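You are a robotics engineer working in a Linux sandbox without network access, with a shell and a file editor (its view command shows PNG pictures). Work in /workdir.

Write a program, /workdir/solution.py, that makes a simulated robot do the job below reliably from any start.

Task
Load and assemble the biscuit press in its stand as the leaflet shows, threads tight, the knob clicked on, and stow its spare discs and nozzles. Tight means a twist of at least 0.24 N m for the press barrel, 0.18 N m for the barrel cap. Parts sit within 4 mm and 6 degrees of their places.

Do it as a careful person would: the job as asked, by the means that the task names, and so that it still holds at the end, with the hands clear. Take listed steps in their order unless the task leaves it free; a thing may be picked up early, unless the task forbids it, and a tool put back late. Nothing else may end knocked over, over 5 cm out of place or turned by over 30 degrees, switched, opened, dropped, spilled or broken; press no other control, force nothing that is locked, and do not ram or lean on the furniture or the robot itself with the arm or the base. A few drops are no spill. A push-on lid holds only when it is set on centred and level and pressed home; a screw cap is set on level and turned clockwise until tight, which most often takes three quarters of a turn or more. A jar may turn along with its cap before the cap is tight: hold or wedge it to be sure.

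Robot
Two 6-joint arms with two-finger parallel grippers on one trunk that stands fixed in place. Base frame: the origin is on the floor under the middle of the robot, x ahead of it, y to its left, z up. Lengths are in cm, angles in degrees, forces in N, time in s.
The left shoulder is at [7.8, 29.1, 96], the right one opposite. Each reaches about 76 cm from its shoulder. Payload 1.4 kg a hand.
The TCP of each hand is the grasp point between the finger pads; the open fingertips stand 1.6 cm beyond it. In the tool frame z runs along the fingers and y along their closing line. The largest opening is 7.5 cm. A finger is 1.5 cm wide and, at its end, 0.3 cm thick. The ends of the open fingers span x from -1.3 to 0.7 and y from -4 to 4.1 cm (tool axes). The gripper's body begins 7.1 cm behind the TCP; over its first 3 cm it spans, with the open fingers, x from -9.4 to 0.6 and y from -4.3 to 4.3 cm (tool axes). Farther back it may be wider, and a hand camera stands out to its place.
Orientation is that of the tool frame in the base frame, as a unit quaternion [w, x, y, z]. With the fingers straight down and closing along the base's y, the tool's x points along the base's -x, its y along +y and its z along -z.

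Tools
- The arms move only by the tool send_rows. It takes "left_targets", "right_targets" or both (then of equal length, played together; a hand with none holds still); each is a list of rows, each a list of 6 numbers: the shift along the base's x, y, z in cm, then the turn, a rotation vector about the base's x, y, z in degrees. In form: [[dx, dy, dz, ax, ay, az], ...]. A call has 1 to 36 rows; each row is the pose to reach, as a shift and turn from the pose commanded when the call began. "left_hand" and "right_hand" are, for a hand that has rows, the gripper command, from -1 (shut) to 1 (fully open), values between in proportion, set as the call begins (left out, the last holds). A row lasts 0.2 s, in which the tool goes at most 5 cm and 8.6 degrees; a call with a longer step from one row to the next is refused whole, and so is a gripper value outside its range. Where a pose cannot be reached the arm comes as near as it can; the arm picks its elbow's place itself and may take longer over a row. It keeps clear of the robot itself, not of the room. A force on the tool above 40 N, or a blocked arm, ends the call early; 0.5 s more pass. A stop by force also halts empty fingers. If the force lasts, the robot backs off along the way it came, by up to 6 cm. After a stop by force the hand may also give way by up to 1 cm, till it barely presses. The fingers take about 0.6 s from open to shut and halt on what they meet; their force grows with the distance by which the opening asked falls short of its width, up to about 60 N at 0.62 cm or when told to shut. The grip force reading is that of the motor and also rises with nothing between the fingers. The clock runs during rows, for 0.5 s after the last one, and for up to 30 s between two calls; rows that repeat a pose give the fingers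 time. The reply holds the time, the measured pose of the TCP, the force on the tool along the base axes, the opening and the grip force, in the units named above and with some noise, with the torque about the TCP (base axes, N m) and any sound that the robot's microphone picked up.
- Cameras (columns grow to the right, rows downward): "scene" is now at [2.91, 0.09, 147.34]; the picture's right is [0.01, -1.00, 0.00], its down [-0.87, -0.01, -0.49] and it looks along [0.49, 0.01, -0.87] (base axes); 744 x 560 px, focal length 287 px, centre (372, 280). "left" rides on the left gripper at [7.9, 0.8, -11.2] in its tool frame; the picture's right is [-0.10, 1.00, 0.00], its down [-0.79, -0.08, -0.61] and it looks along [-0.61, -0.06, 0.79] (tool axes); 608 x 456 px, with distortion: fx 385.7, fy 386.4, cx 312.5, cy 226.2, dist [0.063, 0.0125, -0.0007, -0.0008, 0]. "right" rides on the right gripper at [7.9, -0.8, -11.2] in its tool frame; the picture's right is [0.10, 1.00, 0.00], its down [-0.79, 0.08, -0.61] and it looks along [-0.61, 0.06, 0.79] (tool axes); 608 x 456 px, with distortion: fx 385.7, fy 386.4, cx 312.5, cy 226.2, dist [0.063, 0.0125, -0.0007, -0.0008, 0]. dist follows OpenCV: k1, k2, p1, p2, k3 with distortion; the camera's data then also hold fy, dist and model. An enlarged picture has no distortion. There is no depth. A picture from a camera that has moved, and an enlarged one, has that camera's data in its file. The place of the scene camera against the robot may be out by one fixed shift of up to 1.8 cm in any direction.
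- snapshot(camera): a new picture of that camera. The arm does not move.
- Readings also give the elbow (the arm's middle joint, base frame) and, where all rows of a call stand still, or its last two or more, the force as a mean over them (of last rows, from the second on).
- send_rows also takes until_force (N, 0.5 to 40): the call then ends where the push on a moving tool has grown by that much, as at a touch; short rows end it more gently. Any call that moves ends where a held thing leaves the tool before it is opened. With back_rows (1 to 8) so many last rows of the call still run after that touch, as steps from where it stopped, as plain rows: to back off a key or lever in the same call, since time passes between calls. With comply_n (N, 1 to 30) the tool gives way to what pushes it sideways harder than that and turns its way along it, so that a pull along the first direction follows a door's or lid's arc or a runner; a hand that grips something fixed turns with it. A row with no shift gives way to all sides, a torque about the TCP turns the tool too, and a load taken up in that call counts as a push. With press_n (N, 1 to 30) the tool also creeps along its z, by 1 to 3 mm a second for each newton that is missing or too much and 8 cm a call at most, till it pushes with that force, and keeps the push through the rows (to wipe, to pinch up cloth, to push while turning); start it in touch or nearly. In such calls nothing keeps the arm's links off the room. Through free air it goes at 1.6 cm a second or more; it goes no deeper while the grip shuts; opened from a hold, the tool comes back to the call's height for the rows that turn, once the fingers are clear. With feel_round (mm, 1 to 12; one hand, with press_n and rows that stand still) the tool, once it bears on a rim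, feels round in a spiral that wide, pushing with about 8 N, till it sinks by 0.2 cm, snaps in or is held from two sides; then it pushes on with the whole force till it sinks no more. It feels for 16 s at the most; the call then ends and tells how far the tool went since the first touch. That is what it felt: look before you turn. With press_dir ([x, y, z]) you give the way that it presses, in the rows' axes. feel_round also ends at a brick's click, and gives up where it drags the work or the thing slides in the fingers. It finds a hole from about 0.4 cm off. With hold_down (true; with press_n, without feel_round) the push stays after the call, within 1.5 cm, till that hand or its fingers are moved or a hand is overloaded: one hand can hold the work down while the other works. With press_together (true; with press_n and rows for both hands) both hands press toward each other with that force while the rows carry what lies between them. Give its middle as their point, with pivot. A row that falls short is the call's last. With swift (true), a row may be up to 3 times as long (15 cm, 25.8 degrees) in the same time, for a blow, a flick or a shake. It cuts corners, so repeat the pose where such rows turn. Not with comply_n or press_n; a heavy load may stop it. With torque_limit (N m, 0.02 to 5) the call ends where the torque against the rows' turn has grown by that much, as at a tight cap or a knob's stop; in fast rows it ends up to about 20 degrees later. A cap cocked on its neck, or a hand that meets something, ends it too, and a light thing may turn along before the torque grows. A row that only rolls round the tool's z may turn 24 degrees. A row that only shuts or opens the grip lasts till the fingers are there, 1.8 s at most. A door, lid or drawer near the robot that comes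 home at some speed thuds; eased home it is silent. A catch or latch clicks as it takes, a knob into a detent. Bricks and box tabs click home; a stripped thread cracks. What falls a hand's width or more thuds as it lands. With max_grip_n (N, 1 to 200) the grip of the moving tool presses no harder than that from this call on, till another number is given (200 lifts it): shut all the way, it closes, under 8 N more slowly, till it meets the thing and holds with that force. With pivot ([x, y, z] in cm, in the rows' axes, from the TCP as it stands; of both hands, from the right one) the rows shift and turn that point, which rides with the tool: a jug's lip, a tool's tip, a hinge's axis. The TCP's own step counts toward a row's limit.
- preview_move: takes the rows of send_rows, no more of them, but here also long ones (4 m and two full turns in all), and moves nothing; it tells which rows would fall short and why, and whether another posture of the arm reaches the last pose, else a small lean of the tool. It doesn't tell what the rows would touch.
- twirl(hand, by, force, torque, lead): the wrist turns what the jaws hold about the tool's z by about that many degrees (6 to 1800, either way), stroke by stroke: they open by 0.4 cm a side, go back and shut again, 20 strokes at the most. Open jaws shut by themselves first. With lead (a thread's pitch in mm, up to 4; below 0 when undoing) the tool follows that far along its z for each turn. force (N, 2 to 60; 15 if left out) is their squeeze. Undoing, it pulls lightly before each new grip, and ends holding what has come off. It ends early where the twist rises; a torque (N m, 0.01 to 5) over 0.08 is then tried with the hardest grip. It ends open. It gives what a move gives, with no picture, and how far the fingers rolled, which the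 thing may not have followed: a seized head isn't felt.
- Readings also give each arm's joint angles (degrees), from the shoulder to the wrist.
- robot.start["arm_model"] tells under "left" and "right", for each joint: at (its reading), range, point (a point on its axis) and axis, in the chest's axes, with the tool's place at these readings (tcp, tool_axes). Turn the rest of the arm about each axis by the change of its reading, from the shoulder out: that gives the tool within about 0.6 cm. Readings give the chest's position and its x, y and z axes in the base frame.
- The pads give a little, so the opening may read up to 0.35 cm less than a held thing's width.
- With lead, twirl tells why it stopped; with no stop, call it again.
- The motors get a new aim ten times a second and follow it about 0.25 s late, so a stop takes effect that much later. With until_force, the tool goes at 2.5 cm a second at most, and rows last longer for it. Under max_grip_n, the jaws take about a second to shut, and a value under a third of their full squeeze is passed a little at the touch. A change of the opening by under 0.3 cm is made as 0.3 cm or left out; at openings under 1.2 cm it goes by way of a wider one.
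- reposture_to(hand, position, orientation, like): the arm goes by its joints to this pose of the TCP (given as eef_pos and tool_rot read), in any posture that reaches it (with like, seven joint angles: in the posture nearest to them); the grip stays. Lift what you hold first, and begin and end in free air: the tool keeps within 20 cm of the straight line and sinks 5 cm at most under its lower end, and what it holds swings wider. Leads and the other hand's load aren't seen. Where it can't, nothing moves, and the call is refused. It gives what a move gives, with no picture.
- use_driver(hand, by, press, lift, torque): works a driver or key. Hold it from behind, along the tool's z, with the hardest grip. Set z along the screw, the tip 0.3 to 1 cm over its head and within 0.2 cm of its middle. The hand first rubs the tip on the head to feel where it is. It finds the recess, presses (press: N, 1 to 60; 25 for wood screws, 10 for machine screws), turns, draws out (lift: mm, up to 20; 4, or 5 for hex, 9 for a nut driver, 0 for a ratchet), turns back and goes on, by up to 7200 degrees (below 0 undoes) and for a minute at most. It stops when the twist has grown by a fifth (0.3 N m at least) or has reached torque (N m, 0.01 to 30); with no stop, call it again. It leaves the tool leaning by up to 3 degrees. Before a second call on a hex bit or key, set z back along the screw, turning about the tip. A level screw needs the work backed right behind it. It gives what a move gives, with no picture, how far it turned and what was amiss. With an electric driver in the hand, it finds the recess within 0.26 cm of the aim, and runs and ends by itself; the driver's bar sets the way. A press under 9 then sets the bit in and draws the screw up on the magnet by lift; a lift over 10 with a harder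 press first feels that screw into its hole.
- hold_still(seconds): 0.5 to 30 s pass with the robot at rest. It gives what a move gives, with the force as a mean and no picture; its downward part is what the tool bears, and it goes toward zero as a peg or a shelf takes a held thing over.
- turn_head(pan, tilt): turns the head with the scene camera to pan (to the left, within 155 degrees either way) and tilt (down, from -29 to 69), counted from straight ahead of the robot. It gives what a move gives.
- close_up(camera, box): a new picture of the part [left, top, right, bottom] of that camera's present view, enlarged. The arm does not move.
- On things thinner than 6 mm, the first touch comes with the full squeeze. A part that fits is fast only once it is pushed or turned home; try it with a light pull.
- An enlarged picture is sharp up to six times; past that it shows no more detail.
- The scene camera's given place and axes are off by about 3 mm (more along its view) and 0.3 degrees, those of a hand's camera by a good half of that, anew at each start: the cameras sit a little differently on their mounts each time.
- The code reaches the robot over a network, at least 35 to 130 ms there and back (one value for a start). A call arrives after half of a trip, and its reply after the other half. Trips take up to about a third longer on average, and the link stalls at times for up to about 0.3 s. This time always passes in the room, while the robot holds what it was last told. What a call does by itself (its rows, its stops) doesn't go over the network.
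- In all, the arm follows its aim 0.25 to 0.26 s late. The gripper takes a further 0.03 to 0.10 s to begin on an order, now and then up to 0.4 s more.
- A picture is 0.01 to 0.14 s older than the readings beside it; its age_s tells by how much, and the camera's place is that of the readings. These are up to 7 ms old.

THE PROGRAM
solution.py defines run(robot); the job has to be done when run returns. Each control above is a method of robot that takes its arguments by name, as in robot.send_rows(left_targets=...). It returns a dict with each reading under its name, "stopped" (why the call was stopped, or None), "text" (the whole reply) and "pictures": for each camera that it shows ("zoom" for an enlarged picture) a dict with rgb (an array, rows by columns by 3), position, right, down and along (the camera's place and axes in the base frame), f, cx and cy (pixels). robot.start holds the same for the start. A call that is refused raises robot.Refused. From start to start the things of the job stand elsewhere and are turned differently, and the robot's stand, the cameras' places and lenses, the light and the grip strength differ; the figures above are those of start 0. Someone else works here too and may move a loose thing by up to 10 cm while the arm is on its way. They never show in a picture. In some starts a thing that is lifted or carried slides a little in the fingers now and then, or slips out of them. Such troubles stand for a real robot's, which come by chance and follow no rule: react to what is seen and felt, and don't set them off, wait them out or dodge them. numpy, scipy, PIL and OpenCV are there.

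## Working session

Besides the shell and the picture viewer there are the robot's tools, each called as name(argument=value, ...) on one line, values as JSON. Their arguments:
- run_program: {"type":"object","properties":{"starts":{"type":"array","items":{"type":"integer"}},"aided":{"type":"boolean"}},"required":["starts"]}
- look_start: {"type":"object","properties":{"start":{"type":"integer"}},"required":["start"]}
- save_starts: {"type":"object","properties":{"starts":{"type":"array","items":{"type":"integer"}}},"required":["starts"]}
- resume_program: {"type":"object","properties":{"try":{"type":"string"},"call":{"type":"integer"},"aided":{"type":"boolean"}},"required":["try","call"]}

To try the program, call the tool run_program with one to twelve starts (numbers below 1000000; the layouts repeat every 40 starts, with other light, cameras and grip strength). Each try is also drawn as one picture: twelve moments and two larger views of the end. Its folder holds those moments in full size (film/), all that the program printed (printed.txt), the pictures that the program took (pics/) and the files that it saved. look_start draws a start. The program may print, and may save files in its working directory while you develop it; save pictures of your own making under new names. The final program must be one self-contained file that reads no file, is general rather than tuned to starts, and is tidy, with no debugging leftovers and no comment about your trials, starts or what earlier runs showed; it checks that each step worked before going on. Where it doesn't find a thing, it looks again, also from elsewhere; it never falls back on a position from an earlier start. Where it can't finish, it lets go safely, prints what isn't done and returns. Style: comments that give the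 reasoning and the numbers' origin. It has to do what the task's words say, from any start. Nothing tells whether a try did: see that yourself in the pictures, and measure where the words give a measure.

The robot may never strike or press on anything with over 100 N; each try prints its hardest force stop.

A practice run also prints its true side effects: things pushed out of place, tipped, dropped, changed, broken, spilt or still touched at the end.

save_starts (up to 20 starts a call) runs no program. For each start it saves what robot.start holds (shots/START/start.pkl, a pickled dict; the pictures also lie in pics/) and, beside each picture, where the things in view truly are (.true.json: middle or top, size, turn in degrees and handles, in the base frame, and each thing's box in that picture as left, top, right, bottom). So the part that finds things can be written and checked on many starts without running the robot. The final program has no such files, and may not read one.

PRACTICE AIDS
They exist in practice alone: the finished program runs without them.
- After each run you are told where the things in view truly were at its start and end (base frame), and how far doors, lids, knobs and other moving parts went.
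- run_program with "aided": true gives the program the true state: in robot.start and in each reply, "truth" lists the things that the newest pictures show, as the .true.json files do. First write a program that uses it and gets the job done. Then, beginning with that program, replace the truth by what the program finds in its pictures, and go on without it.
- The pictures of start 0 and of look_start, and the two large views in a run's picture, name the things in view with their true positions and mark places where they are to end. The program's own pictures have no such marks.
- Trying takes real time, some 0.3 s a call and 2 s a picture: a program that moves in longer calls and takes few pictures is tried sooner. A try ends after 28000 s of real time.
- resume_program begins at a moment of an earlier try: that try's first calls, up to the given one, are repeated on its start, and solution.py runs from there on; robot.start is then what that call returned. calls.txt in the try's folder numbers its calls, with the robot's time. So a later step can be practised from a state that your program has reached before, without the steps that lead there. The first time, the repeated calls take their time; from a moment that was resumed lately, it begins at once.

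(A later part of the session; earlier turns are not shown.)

```bash
cd /workdir; cat src/g_survey.py src/h_world.py
```

```text
# ---------------------------------------------------------------------------
# Finding things: the head camera maps the table, the hand cameras look closely.
# ---------------------------------------------------------------------------

FOUND = 0.42            # a fit with a lower score shows something else
TRACKED = 0.22          # the same for a fit that begins close to where the thing has to be
USUAL_TABLE = 73.0      # only where the search begins: the stand's apparent size gives the true height


def lying(shift, turn=10.0, lean=0.3):
    """Covariance of a thing on a level top: free to slide and turn, not to rise."""
    return spread((shift, shift, 0.03 + 0.02 * lean), (lean, lean, turn))


def neighbours(picture, body, bodies):
    """Those bodies that may hide this one in the picture or border on it."""
    def cone(b):
        to_middle = apply(b.pose, b.corners.mean(0)) - picture.pose[:3, 3]
        return to_middle, np.degrees(norm(np.ptp(b.corners, axis=0)) / 2 / norm(to_middle))
    direction, width = cone(body)
    return [b for b in bodies if b is not body and (b.held or angle(cone(b)[0], direction) < width + cone(b)[1] + 4)]


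def covered_by(picture, bodies, margin):
    """Mask of the pixels that show these bodies, grown by margin pixels."""
    mask = np.zeros(picture.size[::-1], np.uint8)
    for body in bodies:
        for solid in body.solids:
            corners = apply(inv(picture.pose) @ body.pose, solid.corners)
            if corners[:, 2].max() > 1:
                cv2.fillConvexPoly(mask, cv2.convexHull(picture.project(corners).clip(-3000, 3000).astype(np.int32)), 1)
    return cv2.dilate(mask, np.ones((2 * margin + 1,) * 2, np.uint8)) > 0


def blobs(heat, radius):
    """How much a map stands out at each place as a spot of that radius; wide areas and long lines don't."""
    heat = cv2.GaussianBlur(heat, (0, 0), 0.6 * radius)
    grid = np.stack(np.meshgrid(*map(np.arange, heat.shape[::-1])), -1)
    steps = ring_points(2 * radius, 0, 12)[:6, :2]
    return heat - np.max([sample(heat, grid + step) + sample(heat, grid - step) for step in steps], axis=0) / 2


def search(picture, part, rests, room, bodies):
    """Fits of a part in each of its resting poses at the spots of its colour."""
    columns, rows = np.meshgrid(*[np.arange(0, n, 4) for n in picture.size])
    grid = np.stack([columns, rows], -1)
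    ground = picture.at_height(grid, room.table + 0.7 * part.mark).reshape(*rows.shape, 3)
    size = min(part.radius, 7) * picture.focal[0] / 4 / np.median(norm(ground - picture.pose[:3, 3], axis=2))
    heat, table = picture.likeness(part.colour), picture.likeness("table")
    if part.colour == "steel":      # it mirrors the table, so only its edges amid bare table give it away
        heat = heat * np.clip(np.hypot(*np.gradient(picture.light)) * 25 - 0.4, 0, 1) * cv2.blur(table, (int(20 * size) + 1,) * 2)
    if part.colour == "white":      # glare makes the pale table nearly white too
        heat = heat * (1 - table)
    taken = covered_by(picture, [b for b in bodies if b.held or b.colour == part.colour or part.colour in ("steel", "white")], 3)
    heat, fits = blobs(cv2.blur(heat * ~taken, (4, 4))[rows, columns], size), []
    # What stands right before a leaflet blends with it on the map, hence the 3 cm of grace.
    heat *= (room.look_up(room.backdrop, ground[..., :2] - (3, 0)) > 0) & (room.look_up(room.beyond, ground[..., :2]) < 4)
    for _ in range(3 if part.radius > 5 else 5):
        peak = np.unravel_index(heat.argmax(), heat.shape)
        if heat[peak] < 0.015:
            break
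        heat[norm(grid - grid[peak], axis=2) < 4 * 1.5 * size] = 0
        trials = []
        for rest in rests:
            level = abs(rest[2, 2]) > 0.999
            spot = picture.at_height(grid[peak], room.table + apply(rest, Z * part.mark)[2])[0]
            for yaw in np.arange(0, max(part.period, 1) if level else 360, 10 if level else 15):
                body = Body(part.solids, upright((*spot[:2], room.table), yaw) @ rest)
                trials.append(Fit(picture, body, lying(3, 10, 0.3 if level else 3), neighbours(picture, body, bodies))
                              .slide(min(0.6 * part.radius, 2.2) + 0.6))
        fits += [fit.refine() for fit in sorted(trials, key=lambda f: -f.score)[:3] if fit.score > 0.2]
    return fits


def merit(fit, part):
    """How surely a fit shows a part: borne out from end to end, wholly in view, and amid bare table."""
    in_view = fit.framed ** 2 * min(fit.seen / (2 * np.ptp(fit.body.corners, axis=0).max()), 1)
    doubts = sum(norm(apply(fit.pose, Z * part.height / 2) - place) < 2 for place in part.not_at)
    return 0.7 ** doubts * fit.score * np.sqrt(min(fit.evenness / 0.8, 1)) * in_view * min(0.4 + fit.colour_share(-1), 1)


def chart_table(room, picture, bodies):
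    """Marks from an overview where the table is bare, and where it ends at a leaflet or the wall."""
    cells = np.stack(np.meshgrid(*map(np.arange, room.SHAPE), indexing="ij"), -1) * room.CELL + room.CORNER
    pixels = picture.pixel(np.c_[cells.reshape(-1, 2), np.full(cells[..., 0].size, room.table)]).reshape(cells.shape)
    top = ((norm(picture.hue, axis=2) < 0.1) & (picture.light > -0.7)).astype(np.float32)
    top = cv2.morphologyEx((sample(top, pixels) > 0.5).astype(np.uint8), cv2.MORPH_OPEN, np.ones((3, 5), np.uint8))
    top |= sample(covered_by(picture, bodies, 4).astype(np.float32), pixels) > 0.5
    top = cv2.morphologyEx(top, cv2.MORPH_CLOSE, np.ones((7, 7), np.uint8))
    _, labels, stats, _ = cv2.connectedComponentsWithStats(top)
    top = labels == 1 + stats[1:, cv2.CC_STAT_AREA].argmax()
    in_front = np.maximum.accumulate(top[::-1], axis=0)[::-1] | ~top.any(0)
    outline = cv2.fillConvexPoly(np.ones(room.SHAPE, np.uint8), cv2.convexHull(cv2.findNonZero(top.astype(np.uint8))), 0)
    room.bare, room.beyond = distance_transform_edt(top) * room.CELL, distance_transform_edt(outline) * room.CELL
    room.backdrop = distance_transform_edt(in_front, (0.89, 1)) * room.CELL


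class World:
    """What is known of the room, and the looks and free moves that keep it up to date."""

    def __init__(self, robot):
        self.link, self.parts = Link(robot), make_parts()
        self.arms = [Arm(self.link, name) for name in ("left", "right")]
        self.room, self.stand, self.hues = Room(self.parts), self.parts["stand"], {}

    def picture(self, camera, box=None):
        if box is None:
            shot = self.link.call("snapshot", camera=camera)["pictures"][camera]
        else:
            shot = self.link.call("close_up", camera=camera, box=[float(edge) for edge in box])["pictures"]["zoom"]
        picture = Picture(shot, self.hues.get(camera))
        self.hues.setdefault(camera, picture.table_hue)
        return picture

    # -- the head camera --

    def enlarged(self, centre, half):
        """The head camera's close-up of the table within half (cm, along x and y) of a point."""
        view = self.overview
        corners = view.pixel([(centre[0] + i * half[0], centre[1] + j * half[1], self.room.table) for i in (-1, 1) for j in (-1, 1)])
        size = np.minimum(max(np.ptp(corners, axis=0) / (4, 3)) * np.array([4, 3]), view.size)
        low = np.clip((corners.min(0) + corners.max(0) - size) / 2, 0, view.size - size)
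        return self.picture("scene", [*low, *(low + size)])

    def tiles(self):
        """Close-ups of all that the arms can reach: 15 to 75 cm ahead and some 50 cm to either side."""
        return [self.enlarged((x, y), (21, 31)) for x in (33, 58) for y in (-20, 26)]

    def accept(self, part, fits):
        """Takes a part's pose from the best of some fits and returns that fit, if it is good enough."""
        best = max(fits, key=lambda fit: merit(fit, part), default=None)
        if best is None or merit(best, part) < FOUND:
            part.pose = None
            return None
        part.pose = best.pose
        if part.name == "drying block":
            self.spot_discs(best.picture)
        if part.name == "dough" and part.carrier:
            part.carrier.pose = part.pose @ inv(part.laid_out)
        return best

    def spot(self, pictures, part, others=()):
        """Searches pictures for a part: as it was laid out or, once it has been handled, however it may lie."""
        if part.laid_out is None:
            part.carrier = None
        rests, bodies = resting_poses(part) if part.laid_out is None else [part.laid_out], self.room.bodies(part) + list(others)

        def has_room(fit):
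            foot = np.r_[apply(fit.pose, Z * part.height / 2)[:2], self.room.table + 0.9]
            return all(gaps_to(body, foot[None], np.array([0.5])) > 0 for body in self.room.bodies(part, part.carrier))
        return self.accept(part, [fit for picture in pictures for fit in search(picture, part, rests, self.room, bodies) if has_room(fit)])

    def spot_discs(self, picture):
        """The discs start on the drying block: one flat on its pedestal, two on edge in its slots."""
        rack = self.parts["drying block"]
        places = [pose((*PEDESTAL, 2.2))] + [on_edge(*slot, 1.2) for slot in BLOCK_SLOTS]
        discs = [part for part in self.parts.values() if part.carrier is rack]

        def fits(turn):
            turned_rack = Body(rack.solids, rack.pose @ upright((0, 0, 0), turn))
            return turned_rack.pose, [max((Fit(picture, Body(disc.solids, turned_rack.pose @ place), lying(0.4, 2, 2), [turned_rack])
                                           .slide(0.8).refine() for place in places), key=lambda f: f.score) for disc in discs]

        rack.pose, found = max(fits(0), fits(180), key=lambda option: sum(fit.score for fit in option[1]))
        for disc, fit in zip(discs, found):
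            disc.pose = fit.pose if fit.score > TRACKED else None

    def missing(self):
        """The things to search for. The saucer and the discs are found by way of the dough and the drying block."""
        rack = self.parts["drying block"]
        return [part for part in self.parts.values()
                if part.pose is None and part.name != "saucer" and not (part.carrier is rack and rack.pose is None)]

    def spot_missing(self, pictures, others=()):
        for part in self.missing():
            self.spot(pictures, part, others)

    def survey(self):
        """Finds the table and the parts with the head camera, the arms swung out of its way; then calibrates the arms."""
        room = self.room
        for arm in self.arms:
            arm.reset_aim()
            arm.follow(np.linspace(arm.joints, PARKED, 4)[1:])
        self.link.call("turn_head", pan=0, tilt=58)
        self.overview, room.table = self.picture("scene"), USUAL_TABLE
        chart_table(room, self.overview, [])
        tiles = self.tiles()
        fit = self.spot(tiles, self.stand)
        if not fit:
            raise Failure("the stand is not in sight")
        fit = Fit(fit.picture, self.stand, spread(3, (0.2, 0.2, 3)), []).refine()
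        self.stand.pose, room.table = upright(fit.pose[:3, 3], heading(fit.pose[:3, 0])), fit.pose[2, 3]
        self.spot_missing(tiles)
        chart_table(room, self.overview, room.bodies())
        for arm in self.arms:
            self.calibrate(arm)

    def look_round(self):
        """Checks with the head camera where the loose things are, and searches for those that are gone."""
        for arm in self.arms:
            self.park(arm)
        tiles = self.tiles()
        for part in self.room.bodies():
            in_plain_view = part.pose is not None and part.pose[0, 3] > PLATE_EDGE + 7      # the plate hides what is nearer
            if in_plain_view and part.seat is None and part.name != "saucer" and part.carrier is not self.parts["drying block"]:
                others = self.room.bodies(part)
                self.accept(part, [Fit(tile, part, lying(0.7, 5), neighbours(tile, part, others)).slide(1.0).refine() for tile in tiles])
            elif part.not_at and norm(part.middle - part.not_at[-1]) < 1:
                part.pose = None
        self.spot_missing(tiles)
        if self.stand.pose is None:
            raise Failure("the stand is not in sight")
        self.move_with_stand()

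    def find_missing(self):
        """Searches the table with the hands' cameras, first where the head camera can't see."""
        for x, y in ((19, 4), (19, 20), (19, 36), (36, 2), (36, 18), (36, 36), (56, 6), (56, 26)):
            for arm in self.arms:
                if not self.missing():
                    return
                for picture in self.views(arm, np.array([x, -arm.side * y, self.room.table]), 32, 1):
                    picture.pose = arm.tool() @ arm.mount
                    self.spot_missing([picture], self.in_view(arm)[-1:])
        for part in self.missing():
            if part.period != 360:      # perhaps it has fallen over
                part.laid_out = None

    # -- free moves --

    def balls(self, arm):
        hand = hand_balls(arm.opening)
        return np.vstack([hand, load_balls(arm.load, arm.hold)]) if arm.load else hand

    def go(self, arm, q):
        if np.isnan(q).any():
            raise Failure(f"the {arm.name} arm cannot reach that far")
        for rise in (0, 3, 3):      # a hand that is hemmed in first rises out of that
            if rise:
                arm.line(drawn_up(arm.tool(), rise), 0.8)
            path = self.room.route(arm, q, self.balls(arm), self.room.bodies())
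            if path:
                return arm.follow(path)
        raise Failure(f"there is no clear way for the {arm.name} arm")

    def park(self, arm):
        if arm not in self.room.busy and np.abs(arm.joints - PARKED).max() > 3:
            self.go(arm, PARKED)

    def bring(self, arm, T):
        """Takes a hand to T, the other arm out of the way first."""
        self.park(self.arms[arm is self.arms[0]])
        if norm(step_between(arm.tool(), T)) > 0.1:
            self.go(arm, arm.solve(T))

    # -- the hand cameras --

    def in_view(self, arm):
        """All that a hand's camera may see, its own fingers and their load included."""
        if arm.load:
            arm.load.pose = arm.tool() @ arm.hold
        hand = Body(finger_solids(arm.opening), arm.tool(), held=True)
        return self.room.bodies() + [hand] + [arm.load] * bool(arm.load)

    def sight(self, arm, picture, part, covariance, reach):
        """Fits a part that stands in the room, and corrects both its pose and the arm's errors by that."""
        expected = arm.camera()
        picture.pose = expected[0]
        fit = track(picture, part, covariance, neighbours(picture, part, self.in_view(arm)), reach, expected[1])
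        if fit.score < TRACKED or fit.seen < min(2 * part.radius, 8):
            return False
        arm.learn(expected, fit.camera, fit.camera_covariance)
        picture.pose = arm.tool() @ arm.mount
        part.pose = picture.pose @ inv(fit.camera) @ fit.pose
        return True

    def sight_stand(self, arm, picture, shift=0.1, reach=1.0):
        found = self.sight(arm, picture, self.stand, spread((shift, shift, 0.01), (0.01, 0.01, 4 * shift)), reach)
        self.move_with_stand()
        return found

    def sight_work(self, arm, part):
        """Takes a look at the stand or, where that is out of view, at a part that sits in it."""
        picture = self.picture(arm.name)
        if not self.sight_stand(arm, picture):
            before = part.pose
            self.sight(arm, picture, part, spread((0.1, 0.1, 0.3), 0.3), 0.6)
            self.stand.pose = pose((part.pose - before)[:3, 3]) @ self.stand.pose
            self.move_with_stand()

    def move_with_stand(self):
        self.stand.pose = upright((*self.stand.pose[:2, 3], self.room.table), heading(self.stand.pose[:3, 0]))
        for part in self.parts.values():
            if part.seat is not None:
                part.pose = self.stand.pose @ part.seat

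    def sight_load(self, arm, picture):
        """Measures how the load sits in the hand. It can slide and pivot between the pads, but hardly across them."""
        picture.pose, axes = arm.tool() @ arm.mount, block_diag(*[arm.tool()[:3, :3]] * 2)
        firm, slid = (axes @ doubt @ axes.T for doubt in (spread((0.15, 0.1, 0.1), (0.7, 1.5, 0.7)), spread((0.6, 0.2, 0.6), (2, 8, 2))))
        fit = track(picture, arm.load, firm, neighbours(picture, arm.load, self.in_view(arm)), 1.2, if_moved=slid)
        if fit.score > TRACKED:
            arm.hold, arm.load.pose = inv(arm.tool()) @ fit.pose, fit.pose
        return fit.score > TRACKED

    def sight_fingers(self, arm, picture):
        """The camera sits some 2 mm from its given place on the hand; the fingers in its picture show how."""
        picture.pose = arm.mount
        fit = Fit(picture, Body(finger_solids(arm.opening), pose()), EXACT, [], arm.mount_doubt).slide(0.6).refine()
        if fit.score > FOUND:
            arm.mount, arm.mount_doubt = fit.camera, fit.camera_covariance + spread(0.02, 0.02)

    def views(self, arm, point, distance, count):
        """Takes the hand's camera to so many viewpoints in turn, each from another side, and yields their pictures of a point."""
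        R = (about(2, np.arange(0, 360, 15))[:, None] @ about(1, np.array([-30, -15, 0, 15, 30])) @ DOWN).reshape(-1, 3, 3)
        sights = arm.mount[:3, 3] + distance * unit(np.array([-0.45, 0, 0.9]))      # between the fingers, ahead of their tips
        tools = pose(point - R @ sights, R)
        steep = angle_from_down(R @ unit(sights - arm.mount[:3, 3]))
        costs = self.room.cost(arm, tools, hand_balls(FULL_OPENING), self.room.bodies(), 5) * 3 + ((steep - 25) / 20) ** 2
        costs += np.clip(25 - self.room.open_view(arm, tools, point), 0, None) ** 2 / 40
        for _ in range(count if np.isfinite(costs.min()) else 0):
            best = tools[costs.argmin()]
            costs += [4 * np.exp(-(norm(step_between(best, T)[3:]) / 50) ** 2) for T in tools]
            self.bring(arm, best)
            yield self.picture(arm.name)

    def look_out(self, arm, tool, seat, part=None):
        """A pose near tool from which the hand's camera sees the stand around a seat, and the top of a part in it."""
        marks = [apply(self.stand.pose, ring_points(3.4, BOARD + 0.7, 12, seat[:2, 3]))]
        if part:
            marks.append(apply(part.pose, part.corners[part.corners[:, 2] > part.height - 0.05][::2]))
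        riders = [(b.solids, inv(arm.tool() @ arm.mount) @ b.pose) for b in self.in_view(arm) if b.held]
        back = unit(tool[:3, 0] * (1, 1, 0))
        shifts = np.array([a * back + b * np.cross(Z, back) for a in (0, -2, -4, 3, 6, 9, 12, 16) for b in (0, -3.5, 3.5)])
        tools = pose(shifts) @ tool
        costs = 0.02 * norm(shifts, axis=1) + 0.02 * self.room.cost(arm, tools, self.balls(arm), self.room.bodies())
        for k in np.flatnonzero(np.isfinite(costs)):
            view = inv(tools[k] @ arm.mount)
            placed = riders + [(b.solids, view @ b.pose) for b in self.room.bodies() if b.name != "barrel"]
            for points in (apply(view, mark) for mark in marks):
                framed = (np.abs(points[:, :2]) < points[:, 2:] * (0.72, 0.52)).all(1)
                costs[k] -= min((framed & (cast(placed, unit(points))[0] > norm(points, axis=1) - 0.4)).mean(), 0.45)
        return tools[costs.argmin()]

    def calibrate(self, arm):
        """Looks at the stand from two postures, which shows most of what an arm's joint readings miss."""
        seen = 0
        for picture in self.views(arm, self.stand.middle, 30, 6):
            self.sight_fingers(arm, picture)
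            seen += self.sight_stand(arm, picture, 0.02, 1.5 if seen else 6)
            if seen == 2:
                return
        if not seen:
            raise Failure(f"the {arm.name} hand's camera does not find the stand")
```

```bash
cd /workdir; cat src/i_handle.py
```

```text
# ---------------------------------------------------------------------------
# Handling: picking a part up, and setting it down or into its place.
# ---------------------------------------------------------------------------

HOVER = 4.0         # a hand stops this far above its work to look
JOINT_PLAY = 0.73   # a hand that bears on something may read up to this much lower than it is


def spiral(count, pitch):
    """The shift for a further try at a hole. The tries spread evenly, like the seeds in a sunflower."""
    return about(2, 137.5 * count) @ X * pitch * np.sqrt(count)


class Grasp:
    """One way to move a part: the arm, the tool's pose in the part's frame, the opening that the part
    asks for, and the part's pose where it is let go."""

    def __init__(self, arm, grip, width, target, cost):
        self.arm, self.grip, self.width, self.target, self.cost = arm, grip, width, target, cost


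class Handler(World):
    def grip_costs(self, arm, poses, grips, opening, rise, bodies):
        """What each grip costs on a part at each pose, there and on the way up from there."""
        tools, balls = poses[:, None] @ grips, hand_balls(opening)
        costs = self.room.cost(arm, tools, balls, bodies) + (angle_from_down(tools[..., :3, 2]) / 31) ** 2
        for height in (1.5, rise):
            fine = np.isfinite(costs)
            above = drawn_up(tools[fine], height)
            blind = self.room.open_view(arm, above, tools[fine][:, :3, 3]) < 8
            costs[fine] += 0.4 * self.room.cost(arm, above, balls, bodies) + 1.5 * blind
        return costs

    def plan(self, part, source, targets, rise, choice, target_costs=0.0):
        """The best grasp that takes a part from the source pose to one of the targets by one of a choice of grips,
        or None. The part's symmetry leaves the hand's direction free at either end, so each is chosen by itself."""
        (grips, costs, width), alike = choice, likenesses(part)
        sources, ends = source @ alike, (np.array(targets)[:, None] @ alike).reshape(-1, 4, 4)
        best, others = None, self.room.bodies(part)
        for arm in self.arms:
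            take = self.grip_costs(arm, sources, grips, min(width + 2, FULL_OPENING), HOVER + 1, others + [Body(part.solids, source)])
            fine = np.isfinite(take)
            take[fine] += 0.4 * self.room.cost(arm, (sources[:, None] @ grips)[fine], hand_balls(width), others)      # once shut
            usable = np.isfinite(take).any(0)
            if not usable.any():
                continue
            put = self.grip_costs(arm, ends, grips[usable], width + 0.8, rise, others)
            put += np.repeat(np.broadcast_to(target_costs, len(targets)), len(alike))[:, None]
            total = costs[usable] + take[:, usable].min(0) + put.min(0)
            k = total.argmin()
            if np.isfinite(total[k]) and (best is None or total[k] < best.cost):
                turn = alike[take[:, usable][:, k].argmin()]
                best = Grasp(arm, turn @ grips[usable][k], width, ends[put[:, k].argmin()] @ inv(turn), total[k])
        return best

    def free_spots(self, part):
        """Upright poses on bare table, well apart from each other and from all things."""
        room = self.room
        xy = np.stack(np.meshgrid(np.arange(24, 62, 2.0), np.arange(-36, 42, 2.0)), -1).reshape(-1, 2)
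        points = np.c_[xy, np.full(len(xy), room.table + 0.3)]
        space = np.min([gaps_to(body, points, np.zeros(len(xy))) for body in room.bodies(part)] + [room.look_up(room.bare, xy)], axis=0)
        worth = np.minimum(space - part.radius, 5) - 0.06 * norm(xy - (part.middle + self.stand.middle)[:2] / 2, axis=1)
        worth[space < part.radius + 1.2] = -np.inf
        spots = []
        while len(spots) < 14 and np.isfinite(worth.max()):
            spots.append(pose((*xy[worth.argmax()], room.table)))
            worth[norm(xy - spots[-1][:2, 3], axis=1) < 7] = -np.inf
        return spots

    def stage(self, part, target, rise):
        """Stands a part upright on a free spot from which a hand can take it on to the target.
        Where no hand can do that in one go, lays it on its side in a way that makes it possible."""
        def costs(sources, targets, height, choice):
            return [getattr(self.plan(part, source, ends, height, choice), "cost", np.inf) for source, ends in zip(sources, targets)]

        spots = self.free_spots(part)
        onward = np.array(costs(spots, [[target]] * len(spots), rise, rim_grips(part, 45)))
        anyhow = rim_grips(part, 135, (part.grip, 5.0, 1.5) if part.name == "barrel" else None)
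        grasp = self.plan(part, part.pose, spots, HOVER, anyhow, onward) if spots else None
        if grasp is None:
            sides = [(spots[k] @ upright((0, 0, 0), yaw) @ rest, k) for k in np.argsort(onward)[:3] for yaw in range(0, 360, 45)
                     for rest in resting_poses(part) if abs(rest[2, 2]) < 0.5]
            if sides:
                poses, ks = zip(*sides)
                further = costs(poses, [[spots[k]] for k in ks], HOVER, rim_grips(part, 75))
                grasp = self.plan(part, part.pose, poses, HOVER, anyhow, further + onward[list(ks)])
        if grasp is None:
            raise Failure(f"no hand can take the {part.name} where it lies")
        self.pick(part, grasp)
        self.set_down(grasp.arm, grasp.target)

    def set_down(self, arm, target):
        part = arm.load
        self.bring(arm, lifted(target, 2.5) @ inv(arm.hold))
        self.sight_load(arm, self.picture(arm.name))
        arm.settle(lifted(target, 0.8) @ inv(arm.hold), tolerance=(0.15, 0.4))
        self.lower(arm, lifted(target, -0.3) @ inv(arm.hold))
        self.release(arm, arm.opening + 1.6, HOVER)
        part.pose = pose((*part.pose[:2, 3], target[2, 3]), target[:3, :3])

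    def sight_loose(self, arm, picture, part, shift, reach):
        """Fits a part that stands free; whatever it stands on is taken to have moved with it."""
        before = part.pose
        found = self.sight(arm, picture, part, lying(shift, 8, 0.3 if part.tilt < 5 or part.name == "barrel" else 2), reach)
        for other in self.room.bodies(part):
            if part.carrier and part.carrier in (other, other.carrier):
                other.pose = pose((part.pose - before)[:3, 3] * (1, 1, 0)) @ other.pose
        return found

    def pick(self, part, grasp):
        arm = grasp.arm
        arm.set_fingers(min(grasp.width + 2, FULL_OPENING))

        def hover_and_look(shift, reach):
            self.bring(arm, drawn_up(part.pose @ grasp.grip, HOVER + 1))
            return self.sight_loose(arm, self.picture(arm.name), part, shift, reach)

        too_flat = angle_from_down((part.pose @ grasp.grip @ arm.mount)[:3, 2]) > 55       # no view to measure by
        if too_flat or not hover_and_look(1.0, 2.5):
            if not any(self.sight_loose(arm, picture, part, 1.0, 2.5) for picture in self.views(arm, part.middle, 24, 2)):
                part.not_at.append(part.middle)
                raise Failure(f"the {part.name} is not where it was")
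            hover_and_look(0.3, 0.8)
        arm.settle(drawn_up(part.pose @ grasp.grip, 2.5), tolerance=(0.15, 0.4))
        arm.line(part.pose @ grasp.grip, 0.6)
        self.sight_loose(arm, self.picture(arm.name), part, 0.3, 0.8)
        arm.settle(part.pose @ grasp.grip, tolerance=(0.1, 0.15))
        arm.set_fingers(0, part.squeeze)
        if not -min(part.give, grasp.width / 2) < arm.opening - grasp.width < 0.3:
            raise Failure(f"the fingers did not close on the {part.name}")
        # The pads centre the part between them.
        arm.hold = inv(arm.tool()) @ part.pose
        arm.hold[1, 3] -= apply(arm.hold, Z * part.grip)[1]
        arm.load, arm.taken_from, arm.held_width = part, part.pose, arm.opening
        part.held, part.seat, part.carrier, part.laid_out = True, None, None, None
        arm.line(drawn_up(arm.tool(), HOVER), 0.8)

    def release(self, arm, opening, rise):
        part = arm.load
        part.pose, part.held, arm.load = arm.tool() @ arm.hold, False, None
        arm.set_fingers(min(opening, FULL_OPENING), part.squeeze)
        arm.line(drawn_up(arm.tool(), rise), 0.8)

    def lower(self, arm, tool, rim=0.0, hop=0.07):
        """Lowers the hand in short steps until it is at the pose tool or bears on something, and returns
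        the height that is left. Above a rim of the given height the wrist keeps the load over its goal.
        Should it hang on that rim, it hops along a spiral: sliding would only drag the loose work along."""
        foot = arm.hold[:3, 3] if arm.load else TIP
        goal, hops, stuck, lowest = apply(tool, foot), 0, 0, np.inf
        past_rim = rim - JOINT_PLAY if rim > JOINT_PLAY else 0.3
        while True:
            height = apply(arm.tool(), foot)[2] - goal[2]
            stuck, lowest = (0, height) if height < lowest - 0.1 else (stuck + 1, lowest)
            bears, inside = stuck > 1 and arm.touches or stuck > 3, height < past_rim
            if height < 0.05 or bears and (inside or rim < 0.5 or hops == 6):
                return height
            rise = -min(0.5 if inside else 0.3, height + 0.1) - 0.25 * stuck      # a stuck joint needs a longer pull
            if bears:
                hops, lowest, rise = hops + 1, np.inf, max(0.5, rim + 0.3 - height)
            wander = spiral(hops, hop)
            if inside:
                arm.line(pose(wander + Z * (height + rise)) @ tool, 0.25)
            else:
                arm.follow([arm.by_wrist(arm.solve(lifted(arm.tool(), rise)), foot, goal + wander)])

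    def aim(self, arm, seat, height, receiver):
        """Brings the load over its seat at a height, correcting by what the hand's camera sees of both.
        Returns the seat, moved to where the part that receives the load is seen to be."""
        part = arm.load
        self.bring(arm, self.look_out(arm, lifted(self.stand.pose @ seat, height + 1.5) @ inv(arm.hold), seat, receiver))
        received = receiver is None or receiver.name == "barrel"        # its clear wall hardly shows from above
        for look in range(4):
            picture = self.picture(arm.name)
            if not self.sight_stand(arm, picture) and not look:
                raise Failure("the stand is not where it was")
            if receiver:
                if self.sight(arm, picture, receiver, spread((0.05, 0.05, 0.03), (0.8, 0.8, 1) if receiver.name == "plunger" else 0.3), 0.4):
                    receiver.seat, received = inv(self.stand.pose) @ receiver.pose, True
                seat = pose(np.r_[apply(receiver.seat, Z * receiver.height)[:2], seat[2, 3]], seat[:3, :3])
            self.sight_load(arm, picture)
            target = lifted(self.stand.pose @ seat, height)
            miss = (part.pose - target)[:3, 3]
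            if norm(miss[:2]) > 1.5:
                arm.line(lifted(target, 1) @ inv(arm.hold))
            arm.settle(target @ inv(arm.hold), arm.hold[:3, 3], (0.1, 0.3))
            if look and norm(miss) < 0.5:
                break
        if not received:
            raise Failure(f"the {receiver.name} is not seen in its place")
        return seat

    def gauge(self, arm, below=None):
        """Looks at the stand and the load, and returns how much higher than thought a seated part is seen below the load."""
        picture = self.picture(arm.name)
        self.sight_stand(arm, picture)
        self.sight_load(arm, picture)
        if below is None:
            return 0.0
        return track(picture, below, spread((0.07, 0.07, 0.4), 0.3), neighbours(picture, below, self.in_view(arm)), 0.4).state[8]
```

```bash
cd /workdir; cat src/j_job.py
```

```text
# ---------------------------------------------------------------------------
# The job.
# ---------------------------------------------------------------------------

PUSH = 12.0     # N. The loose stand turns along at 0.2 N m; pushed down like this it holds 0.7 N m.
STRIDE = 10.0   # degrees between two looks at the twist, which grows by 0.04 N m a degree once a thread is home


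class Step:
    """One picture of the leaflet. seat: the part's place in the stand's frame; short: how far above that the
    hand ends its way down; entry: how much higher again the part is clear of what it goes into;
    twist: what a thread is tightened to, in N m."""

    def __init__(self, name, seat, short, entry, receiver=None, twist=0.0, click=False, rim=None, slack=0.4):
        self.name, self.seat, self.short, self.entry = name, seat, short, entry
        self.receiver, self.twist, self.click, self.rim, self.slack = receiver, twist, click, rim or entry, slack
        self.set_on = lifted(seat, short) if twist or click else seat       # where it rests before it is made fast


STEPS = [
    Step("ring", pose((*SOCKET, BOARD)), 0, 0.6, slack=0.3),
    Step("red disc", pose((*SOCKET, 2.6)), 1.4, 0, "ring"),
    Step("barrel", pose((*SOCKET, 3.0)), 0.6, 0.2, "ring", twist=0.48),
    Step("dough", pose((*SOCKET, 3.0)), 8.0, 2.0, "barrel", slack=0.8),
    Step("plunger", pose((*SOCKET, 8.0)), 0, 5.0, "barrel", slack=2),
    Step("cap", pose((*SOCKET, 12.05)), 0.6, 4.55, "plunger", twist=0.36, rim=3.4, slack=0.8),
    Step("knob", pose((*SOCKET, 16.05)), 0.3, 0.85, "plunger", click=True, slack=0.45),
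    Step("blue disc", on_edge(*SLOTS[0], BOARD), 0, 1.6, slack=1),
    Step("yellow disc", on_edge(*SLOTS[1], BOARD), 0, 1.6, slack=1),
    Step("first nozzle", pose((*PEGS[0], BOARD)), 0, 1.2),
    Step("second nozzle", pose((*PEGS[1], BOARD)), 0, 1.2)]


def clockwise(T, degrees):
    return T @ upright((0, 0, 0), -np.asarray(degrees, float))


class Job(Handler):
    def turning_range(self, part, at):
        """The arm, the grip at the start of a stroke and the stroke's length with which a part is best turned."""
        grips, costs, _ = rim_grips(part, 30)
        costs = costs + (angle_from_down(grips[:, :3, 2]) / 31) ** 2       # a tilted hand has to swing round as it turns
        turns, options = np.arange(0, 360, STRIDE), []
        for arm in self.arms:
            each = self.grip_costs(arm, clockwise(at, turns), grips, part.width + 1.2, HOVER, self.room.bodies(part))
            for count in range(3, 19):
                total = costs + np.mean([np.roll(each, -k, 0) for k in range(count + 1)], axis=0) + 30 / count
                first, grip = np.unravel_index(total.argmin(), total.shape)
                options.append((total.min(), arm, clockwise(pose(), turns[first]) @ grips[grip], count * STRIDE))
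        cost, *choice = min(options, key=lambda option: option[0])
        if not np.isfinite(cost):
            raise Failure(f"no hand has room to turn the {part.name}")
        return choice

    def stroke(self, arm, at, grip, length, twist, idle, felt):
        """Turns what the hand grips by up to length degrees, pushing down: in one go while the thread runs free,
        then bit by bit. idle collects what the twist reads on a free thread. Returns the angle and the twist at the end."""
        turned, stopped = 0.0, False
        while turned < length and felt < twist:
            further = min(turned + (STRIDE / 4 if felt > 0.12 else STRIDE if stopped or felt > 0.06 else length), length)
            path = arm.solve(clockwise(at, np.linspace(turned, further, max(int((further - turned) / 5), 3) + 1)) @ grip)
            try:
                arm.bear_down(path, PUSH, **{"torque_limit": 0.3} if further - turned > STRIDE else {})
            except Stopped:
                if further - turned <= STRIDE:
                    raise
                turned, stopped = max(-wrap(heading((inv(at) @ arm.tool() @ inv(grip))[:3, 0]) + 90) + 90, 0), True
                continue
            turned, stopped, reading = further, False, arm.read("moment")[2]
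            felt = reading - np.median(idle)
            if felt < 0.12:
                idle.append(reading)
        return turned, felt

    def screw(self, step, part):
        """Turns a part that sits on its thread until it is tight, taking a new grip for each stroke."""
        def place():
            return self.stand.pose @ lifted(step.seat, step.short / 2)
        part.seat = lifted(step.seat, step.short / 2)
        arm, grip, length = self.turning_range(part, place())
        arm.set_fingers(part.width + 1.2)
        self.bring(arm, lifted(place() @ grip, HOVER))
        self.sight_work(arm, part)
        arm.settle(lifted(place() @ grip, 2), tolerance=(0.15, 0.4))
        arm.line(place() @ grip, 0.6)
        total, idle, felt = 0.0, [0.07], 0.0
        while felt < step.twist:
            if total > 1800:
                raise Failure(f"the {part.name} does not take its thread")
            if total:
                arm.follow(arm.solve(clockwise(place(), np.linspace(length, 0, int(length / 7) + 2)[1:]) @ grip))
            self.sight_work(arm, part)
            arm.settle(place() @ grip, tolerance=(0.1, 0.2))
            arm.set_fingers(0, 45)
            turned, felt = self.stroke(arm, place(), grip, length, step.twist, idle, felt)
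            total += turned
            arm.play([arm.rest(arm.joints)] * 2)
            arm.set_fingers(part.width + 1.2, 45)
        arm.line(lifted(arm.tool(), HOVER), 0.8)
        self.check(arm, part, step.seat)

    def side_grips(self, back=0.0, up=0.0):
        """Tool poses all round the rod, in the 2.5 cm between cap and knob, with the fingers' slanted edges
        flat on the cap and their upper corners 0.65 cm past the rod's axis; or so far back and up from there."""
        cap, R = self.parts["cap"], about(2, np.arange(0, 360, 5)) @ about(1, 54) @ DOWN
        return pose(cap.pose[:3, 3] + Z * (cap.height + up) - R @ (-0.69, 0, 1.6) - (0.15 + back) * unit(R[:, :, 2] * (1, 1, 0)), R)

    def pushes(self, up):
        """Tool poses, leaning by up to 45 degrees, with the lowest corner of the shut fingertips so far above the knob."""
        knob = self.parts["knob"]
        leans = [(a, b, 0) for a in range(-45, 46, 15) for b in range(-45, 46, 15) if np.hypot(a, b) <= 45]
        R = (about(2, np.arange(0, 360, 15))[:, None] @ rot(leans) @ DOWN).reshape(-1, 3, 3)
        corners = np.array([R @ (x, 0, 1.6) for x in (-0.69, 0.68)])
        return pose(apply(knob.pose, Z * knob.height) + up * Z - corners[corners[..., 2].argmin(0), np.arange(len(R))], R)

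    def share_out(self):
        """Which arm holds the rod with which side grip, and which pushes the knob with which push."""
        room, options = self.room, []
        others = room.bodies(*(self.parts[name] for name in ("cap", "plunger", "knob")))
        for holder, pusher in (self.arms, self.arms[::-1]):
            holds = sum(room.cost(holder, T, hand_balls(3), others, 2) for T in (self.side_grips(), self.side_grips(4, 1.5)))
            for grip in np.flatnonzero(np.isfinite(holds))[::2]:
                room.busy = {holder: arm_balls(holder, holder.solve(self.side_grips()[grip, None]), hand_balls(0.7))}
                costs = sum(room.cost(pusher, self.pushes(up), hand_balls(0), room.bodies(self.parts["knob"]), 4) for up in (0, 3))
                fine = np.isfinite(costs)
                costs[fine] += [holds[grip] + (angle_from_down(T[:3, 2]) / 25) ** 2 + (25 / pusher.hardest_push(pusher.solve(T))) ** 8
                                for T in self.pushes(0)[fine]]
                options.append((costs.min(), holder, grip, pusher, costs.argmin()))
        room.busy = {}
        cost, *choice = min(options, key=lambda option: option[0], default=[np.inf])
        if not np.isfinite(cost):
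            raise Failure("the hands cannot both get at the knob")
        return choice

    def clamp_rod(self, arm, grip):
        """Pinches the rod with the fingers resting on the cap. A push on the knob then goes into the cap, not the dough."""
        arm.set_fingers(3)
        self.bring(arm, self.side_grips(4, 1.5)[grip])
        for opening, back, up in ((3, 2.5, 0.5), (3, 0, 0.4), (1.5, 0, 0.3)):
            arm.set_fingers(opening)
            picture = self.picture(arm.name)
            self.sight_stand(arm, picture)
            self.sight(arm, picture, self.parts["cap"], spread(0.05, 0.3), 0.4)
            arm.settle(self.side_grips(back, up)[grip], tolerance=(0.1, 0.2))
        self.lower(arm, self.side_grips(0, -0.15)[grip])
        arm.set_fingers(0)
        if arm.opening < 0.3:
            raise Failure("the fingers missed the rod")

    def push_knob(self, arm, push):
        """Pushes on the knob with the shut fingertips, harder and harder. Tells whether it was heard to snap on."""
        arm.set_fingers(0, 20)
        self.bring(arm, self.pushes(3)[push])
        self.sight_work(arm, self.parts["knob"])
        arm.settle(self.pushes(1)[push], tolerance=(0.15, 0.3))
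        self.lower(arm, self.pushes(-0.3)[push])
        q = arm.joints
        forces = np.linspace(8, min(arm.hardest_push(q), 34), 7)        # it takes about 19 N
        snapped = any("snap" in arm.bear_down([q, q], force)["text"] for force in forces)
        arm.play([arm.rest(q)] * 2)
        return snapped

    def click_on(self):
        holder, grip, pusher, push = self.share_out()
        try:
            self.clamp_rod(holder, grip)
            self.room.busy[holder] = arm_balls(holder, holder.joints[None], hand_balls(holder.opening))
            snapped = self.push_knob(pusher, push)
        finally:
            self.back_off(pusher)
            self.park(pusher)
            self.room.busy = {}
            if norm(step_between(holder.tool(), self.side_grips()[grip])[:3]) < 4:      # it has to come out sideways
                holder.set_fingers(3)
                holder.line(lifted(holder.tool(), 0.4))
                holder.line(self.side_grips(4, 1.5)[grip], 0.8)
        if not snapped:
            raise Failure("the knob did not snap on")

    def take(self, step, part):
        """Picks a part up in a grip that suits its place, if need be after moving it to a better spot."""
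        for _ in range(3):
            target, lying_down = self.stand.pose @ lifted(step.seat, step.short + 0.4 * (step.entry == 0)), 45 < part.tilt < 135
            if step.seat[2, 2] < 0.5:       # the pads square up a disc best by its faces
                choices = [face_grips(part)] * int(lying_down) + [rim_grips(part, 135)]
            else:                           # a barrel that is held askew can't be set on its thread level enough
                choices = [] if lying_down and part.name == "barrel" else [rim_grips(part, 45)]
            for choice in choices:
                grasp = self.plan(part, part.pose, [target], step.entry + HOVER, choice)
                if grasp:
                    self.pick(part, grasp)
                    return grasp, inv(target) @ grasp.target
            self.stage(part, target, step.entry + HOVER)
        raise Failure(f"no hand can take the {part.name} to its place")

    def insert(self, arm, step, goal):
        """Lowers the load into its place; where it sticks, it is lifted out and aimed anew, a little to one side."""
        for count in range(5):
            goal = self.aim(arm, goal, step.entry + 0.8, self.parts.get(step.receiver))
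            left = self.lower(arm, pose(spiral(count, 0.05)) @ self.stand.pose @ goal @ inv(arm.hold), step.rim, 0.08 + 0.015 * count)
            if step.entry < 2:      # too short a way to tell by the joints alone
                left = -self.gauge(arm, self.parts["cap"] if step.click else None) + (arm.load.pose - self.stand.pose @ goal)[2, 3]
            if left < step.slack:
                return goal
            arm.line(lifted(arm.tool(), step.entry + 1.5 - left), 0.5)
        raise Failure(f"the {step.name} does not go in")

    def set_on_thread(self, arm, goal):
        """Lowers the barrel until its thread catches. That happens a mere 0.2 cm below the ring's rim, too little
        to go by. A light pull tells for sure, for the ring then comes along."""
        ring = self.parts["ring"]
        goal = self.aim(arm, goal, 1.3, ring)
        at_rest = self.gauge(arm, ring)
        for hop in range(10):
            target = pose(spiral(hop, 0.07)) @ self.stand.pose @ goal
            arm.settle(lifted(target, 0.7 if hop else 1.3) @ inv(arm.hold), arm.hold[:3, 3], (0.08, 0.3))
            self.lower(arm, lifted(target, -1) @ inv(arm.hold))
            touching = arm.joints
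            arm.settle(lifted(arm.tool(), 0.5), arm.hold[:3, 3], (0.3, 0.1))        # the socket is 0.6 cm deep
            if self.gauge(arm, ring) > at_rest + 0.2:
                self.lower(arm, lifted(arm.tool(touching), -0.2))
                return
            # The camera tells best in which direction the barrel's foot lies; the touch tells how far off.
            sight, tool = arm.hold[:3, 3] - arm.mount[:3, 3], arm.tool(touching)
            arm.hold = pose(sight * (target[2, 3] + 0.2 - (tool @ arm.hold)[2, 3]) / (tool[2, :3] @ sight)) @ arm.hold
        raise Failure("the barrel does not find its thread")

    def put(self, step):
        part = self.parts[step.name]
        if part.name == "red disc" and norm(part.middle - self.parts["ring"].middle) < 1.5:
            return self.check(self.nudge(part), part, step.seat)
        grasp, turn = self.take(step, part)
        arm, goal = grasp.arm, lifted(step.seat, step.short) @ turn
        if part.name == "barrel":
            self.set_on_thread(arm, goal)
        elif part.name == "red disc":       # it is dropped in, with the lower corners of the fingertips just above the rim
            goal = self.insert(arm, step, lifted(goal, 0.69 * abs(grasp.grip[2, 0]) + 0.05))
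            arm.settle(self.stand.pose @ goal @ inv(arm.hold), arm.hold[:3, 3], (0.05, 0.3))
        else:
            self.insert(arm, step, goal)
        self.release(arm, grasp.width + 0.8, HOVER)
        self.check(arm, part, step.set_on @ turn)

    def sight_dropped(self, arm, picture, disc):
        """The pose of a disc dropped into the ring: flat, or hanging with one edge on the rim and the other in the hole.
        Deep shade blurs its edges there, so it is the red area that decides."""
        ring, view = self.parts["ring"], inv(picture.pose)
        others = [body for body in neighbours(picture, ring, self.in_view(arm)) if body is not disc]
        at = Fit(picture, ring, spread(0.1, 0.3), others).slide(0.4).refine().pose
        outline = picture.pixel(apply(at, ring.corners))
        grid = np.stack(np.meshgrid(*np.linspace(outline.min(0), outline.max(0), 60).T), -1)
        red = cv2.morphologyEx((sample(picture.likeness("red"), grid) > 0.6).astype(np.uint8), cv2.MORPH_OPEN, np.ones((3, 3), np.uint8))
        if not red.any():
            return None
        red, rays = cv2.fillConvexPoly(red, cv2.convexHull(cv2.findNonZero(red)), 1).ravel() > 0, picture.rays(grid)
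        behind = cast([(ring.solids, view @ at)] + [(body.solids, view @ body.pose) for body in others], rays)[0]

        def overlap(T):
            shown = cast([(disc.solids, view @ T)], rays)[0] < behind
            return (shown & red).sum() / (shown | red).sum()
        flat = [pose((shift, 0, 0.4)) for shift in (0, 0.08)]
        hanging = [pose((shift, 0, 1.1), about(1, -21)) @ pose(-0.2 * Z) for shift in (0.15, 0.35)]
        best = max((at @ upright((0, 0, 0), a) @ T for a in range(0, 360, 30) for T in flat + hanging), key=overlap)
        return best if overlap(best) > 0.75 else None

    def sight_seated(self, arm, picture, part):
        """Fits a part in its seat and returns its pose, or None if it is not seen there."""
        if part.name == "red disc":
            return self.sight_dropped(arm, picture, part)
        if part.name == "dough":        # the barrel's wall blurs its edges, but its colour shows through
            others = [body for body in neighbours(picture, part, self.in_view(arm)) if body is not self.parts["barrel"]]
            veiled = Fit(picture, Body([turned("veiled", 2.2, part.height, 1.6)], pose(part.middle - Z * part.height / 2)), EXACT, others)
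            return part.pose if veiled.colour_share(0) > 0.65 else None
        lean = 1.5 if part.name in ("plunger", "knob") else 3       # the barrel and the rod leave these little play
        return part.pose if self.sight(arm, picture, part, spread(0.25, lean), 0.6) else None

    def check(self, arm, part, seat):
        """Makes sure that a part sits in a seat; what one look doubts, two more decide. No seat lets a part lean
        by over 5 degrees, and a look may add 3 to that."""
        part.seat, seen = seat, None
        self.move_with_stand()
        self.bring(arm, self.look_out(arm, arm.tool(), seat, part))
        for picture in chain([self.picture(arm.name)], self.views(arm, part.middle, 24, 2)):
            if not self.sight_stand(arm, picture):
                continue
            expected, found = part.pose, self.sight_seated(arm, picture, part)
            self.move_with_stand()
            if found is not None:
                seen, off = found, inv(expected) @ found
                lean = abs(wrap(angle(off[:3, 2], Z), 180 if part.two_sided else 360))
                if norm(apply(off, Z * part.grip) - Z * part.grip) < 0.4 and lean < 8:
                    return
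        part.seat, part.pose, part.done = None, seen, False
        raise Failure(f"the {part.name} is not seen in its place")

    def nudge(self, disc):
        """Pushes a disc that hangs on the ring's rim into the ring, by closing the fingers just above that rim."""
        ring = self.parts["ring"]
        R = about(2, heading(disc.pose[:3, 2]) + np.array([[90], [-90]])) @ about(1, np.arange(-30, 31, 10)) @ DOWN

        def tools(up):
            return pose(apply(ring.pose, Z * ring.height) + (up + 0.69 * np.abs(R[..., 2, :1])) * Z - R @ TIP, R).reshape(-1, 4, 4)
        costs = np.array([self.room.cost(arm, tools(0.1), hand_balls(6.4), self.room.bodies(disc, ring)) for arm in self.arms])
        side, k = np.unravel_index((costs + (angle_from_down(tools(0)[:, :3, 2]) / 22) ** 2).argmin(), costs.shape)
        arm = self.arms[side]
        arm.set_fingers(6.4)
        self.bring(arm, tools(HOVER)[k])
        for up in (1.5, 0.1):
            self.sight_work(arm, ring)
            arm.settle(tools(up)[k], tolerance=(0.1, 0.1))
        arm.set_fingers(3.4, 10)
        arm.set_fingers(6.4, 10)
        arm.line(tools(HOVER)[k], 0.8)
        return arm

    def back_off(self, arm):
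        """Lifts a hand until it is clear of all things."""
        for _ in range(4):
            if self.room.clearance(arm, arm.joints[None], self.balls(arm), self.room.bodies())[0] < 2:
                arm.line(drawn_up(arm.tool(), 2), 0.8)

    def free_hands(self):
        """Puts back what a hand still holds, lets go of all else, and lifts the hands clear."""
        for arm in self.arms:
            arm.play([arm.rest(arm.joints)] * 4)
            part = arm.load
            if part and arm.opening > arm.held_width / 2:
                self.back_off(arm)
                self.set_down(arm, arm.taken_from)
            elif part:
                arm.load, part.held, part.pose = None, False, None
            elif arm.read("finger_force") > 2:
                arm.set_fingers(min(arm.opening + 1.5, FULL_OPENING))
            self.back_off(arm)

    def recover(self, step):
        """After a mishap: frees the hands, and finds out anew where the parts of this step are."""
        part, holder = self.parts[step.name], max(self.arms, key=lambda arm: norm(arm.joints - PARKED))
        self.free_hands()
        self.look_round()
        if part.pose is None or norm((part.pose - self.stand.pose @ step.seat)[:2, 3]) < 4:
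            with suppress(Failure):
                self.check(holder, part, step.set_on if part.seat is None else part.seat)
        receiver = self.parts[STEPS[STEPS.index(step) - 1].name]        # the one part that no later one hides or locks in
        if part.seat is None and receiver.name == step.receiver and receiver.seat is not None:
            with suppress(Failure):
                self.check(holder, receiver, receiver.seat)

    def carry_out(self, step):
        part = self.parts[step.name]
        for arm in self.arms:
            arm.reset_aim()
        self.find_missing()     # all of them, for the arms can keep clear only of what is known
        if part.pose is None:
            raise Failure(f"the {part.name} is nowhere to be seen")
        if part.seat is None:
            self.put(step)
        if step.twist:
            self.screw(step, part)
        if step.click:
            self.click_on()
        part.done = True

    def to_do(self):
        return [step for step in STEPS if not self.parts[step.name].done]

    def work(self):
        """Does the leaflet's first open step, again and again, until none is left or one keeps going wrong."""
        mishaps, failed = Counter(), None
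        while self.to_do():
            try:
                if failed:
                    self.recover(failed)
                failed = None
                self.carry_out(self.to_do()[0])
            except Failure as failure:
                failed = failed or self.to_do()[0]
                mishaps[failed] += 1
                print(f"At the {failed.name}: {failure}.")
                if mishaps[failed] == 6:
                    return


def run(robot):
    job = Job(robot)
    for task in (job.survey, job.work):
        try:
            task()
        except Failure as failure:
            print(f"Stopped because {failure}.")
            break
    try:
        job.free_hands()
        for arm in job.arms:
            job.park(arm)
    except Failure as failure:
        print(f"The hands are not clear: {failure}.")
    print(f"Not done: {', '.join(step.name for step in job.to_do())}." if job.to_do() else "The press is assembled.")
```

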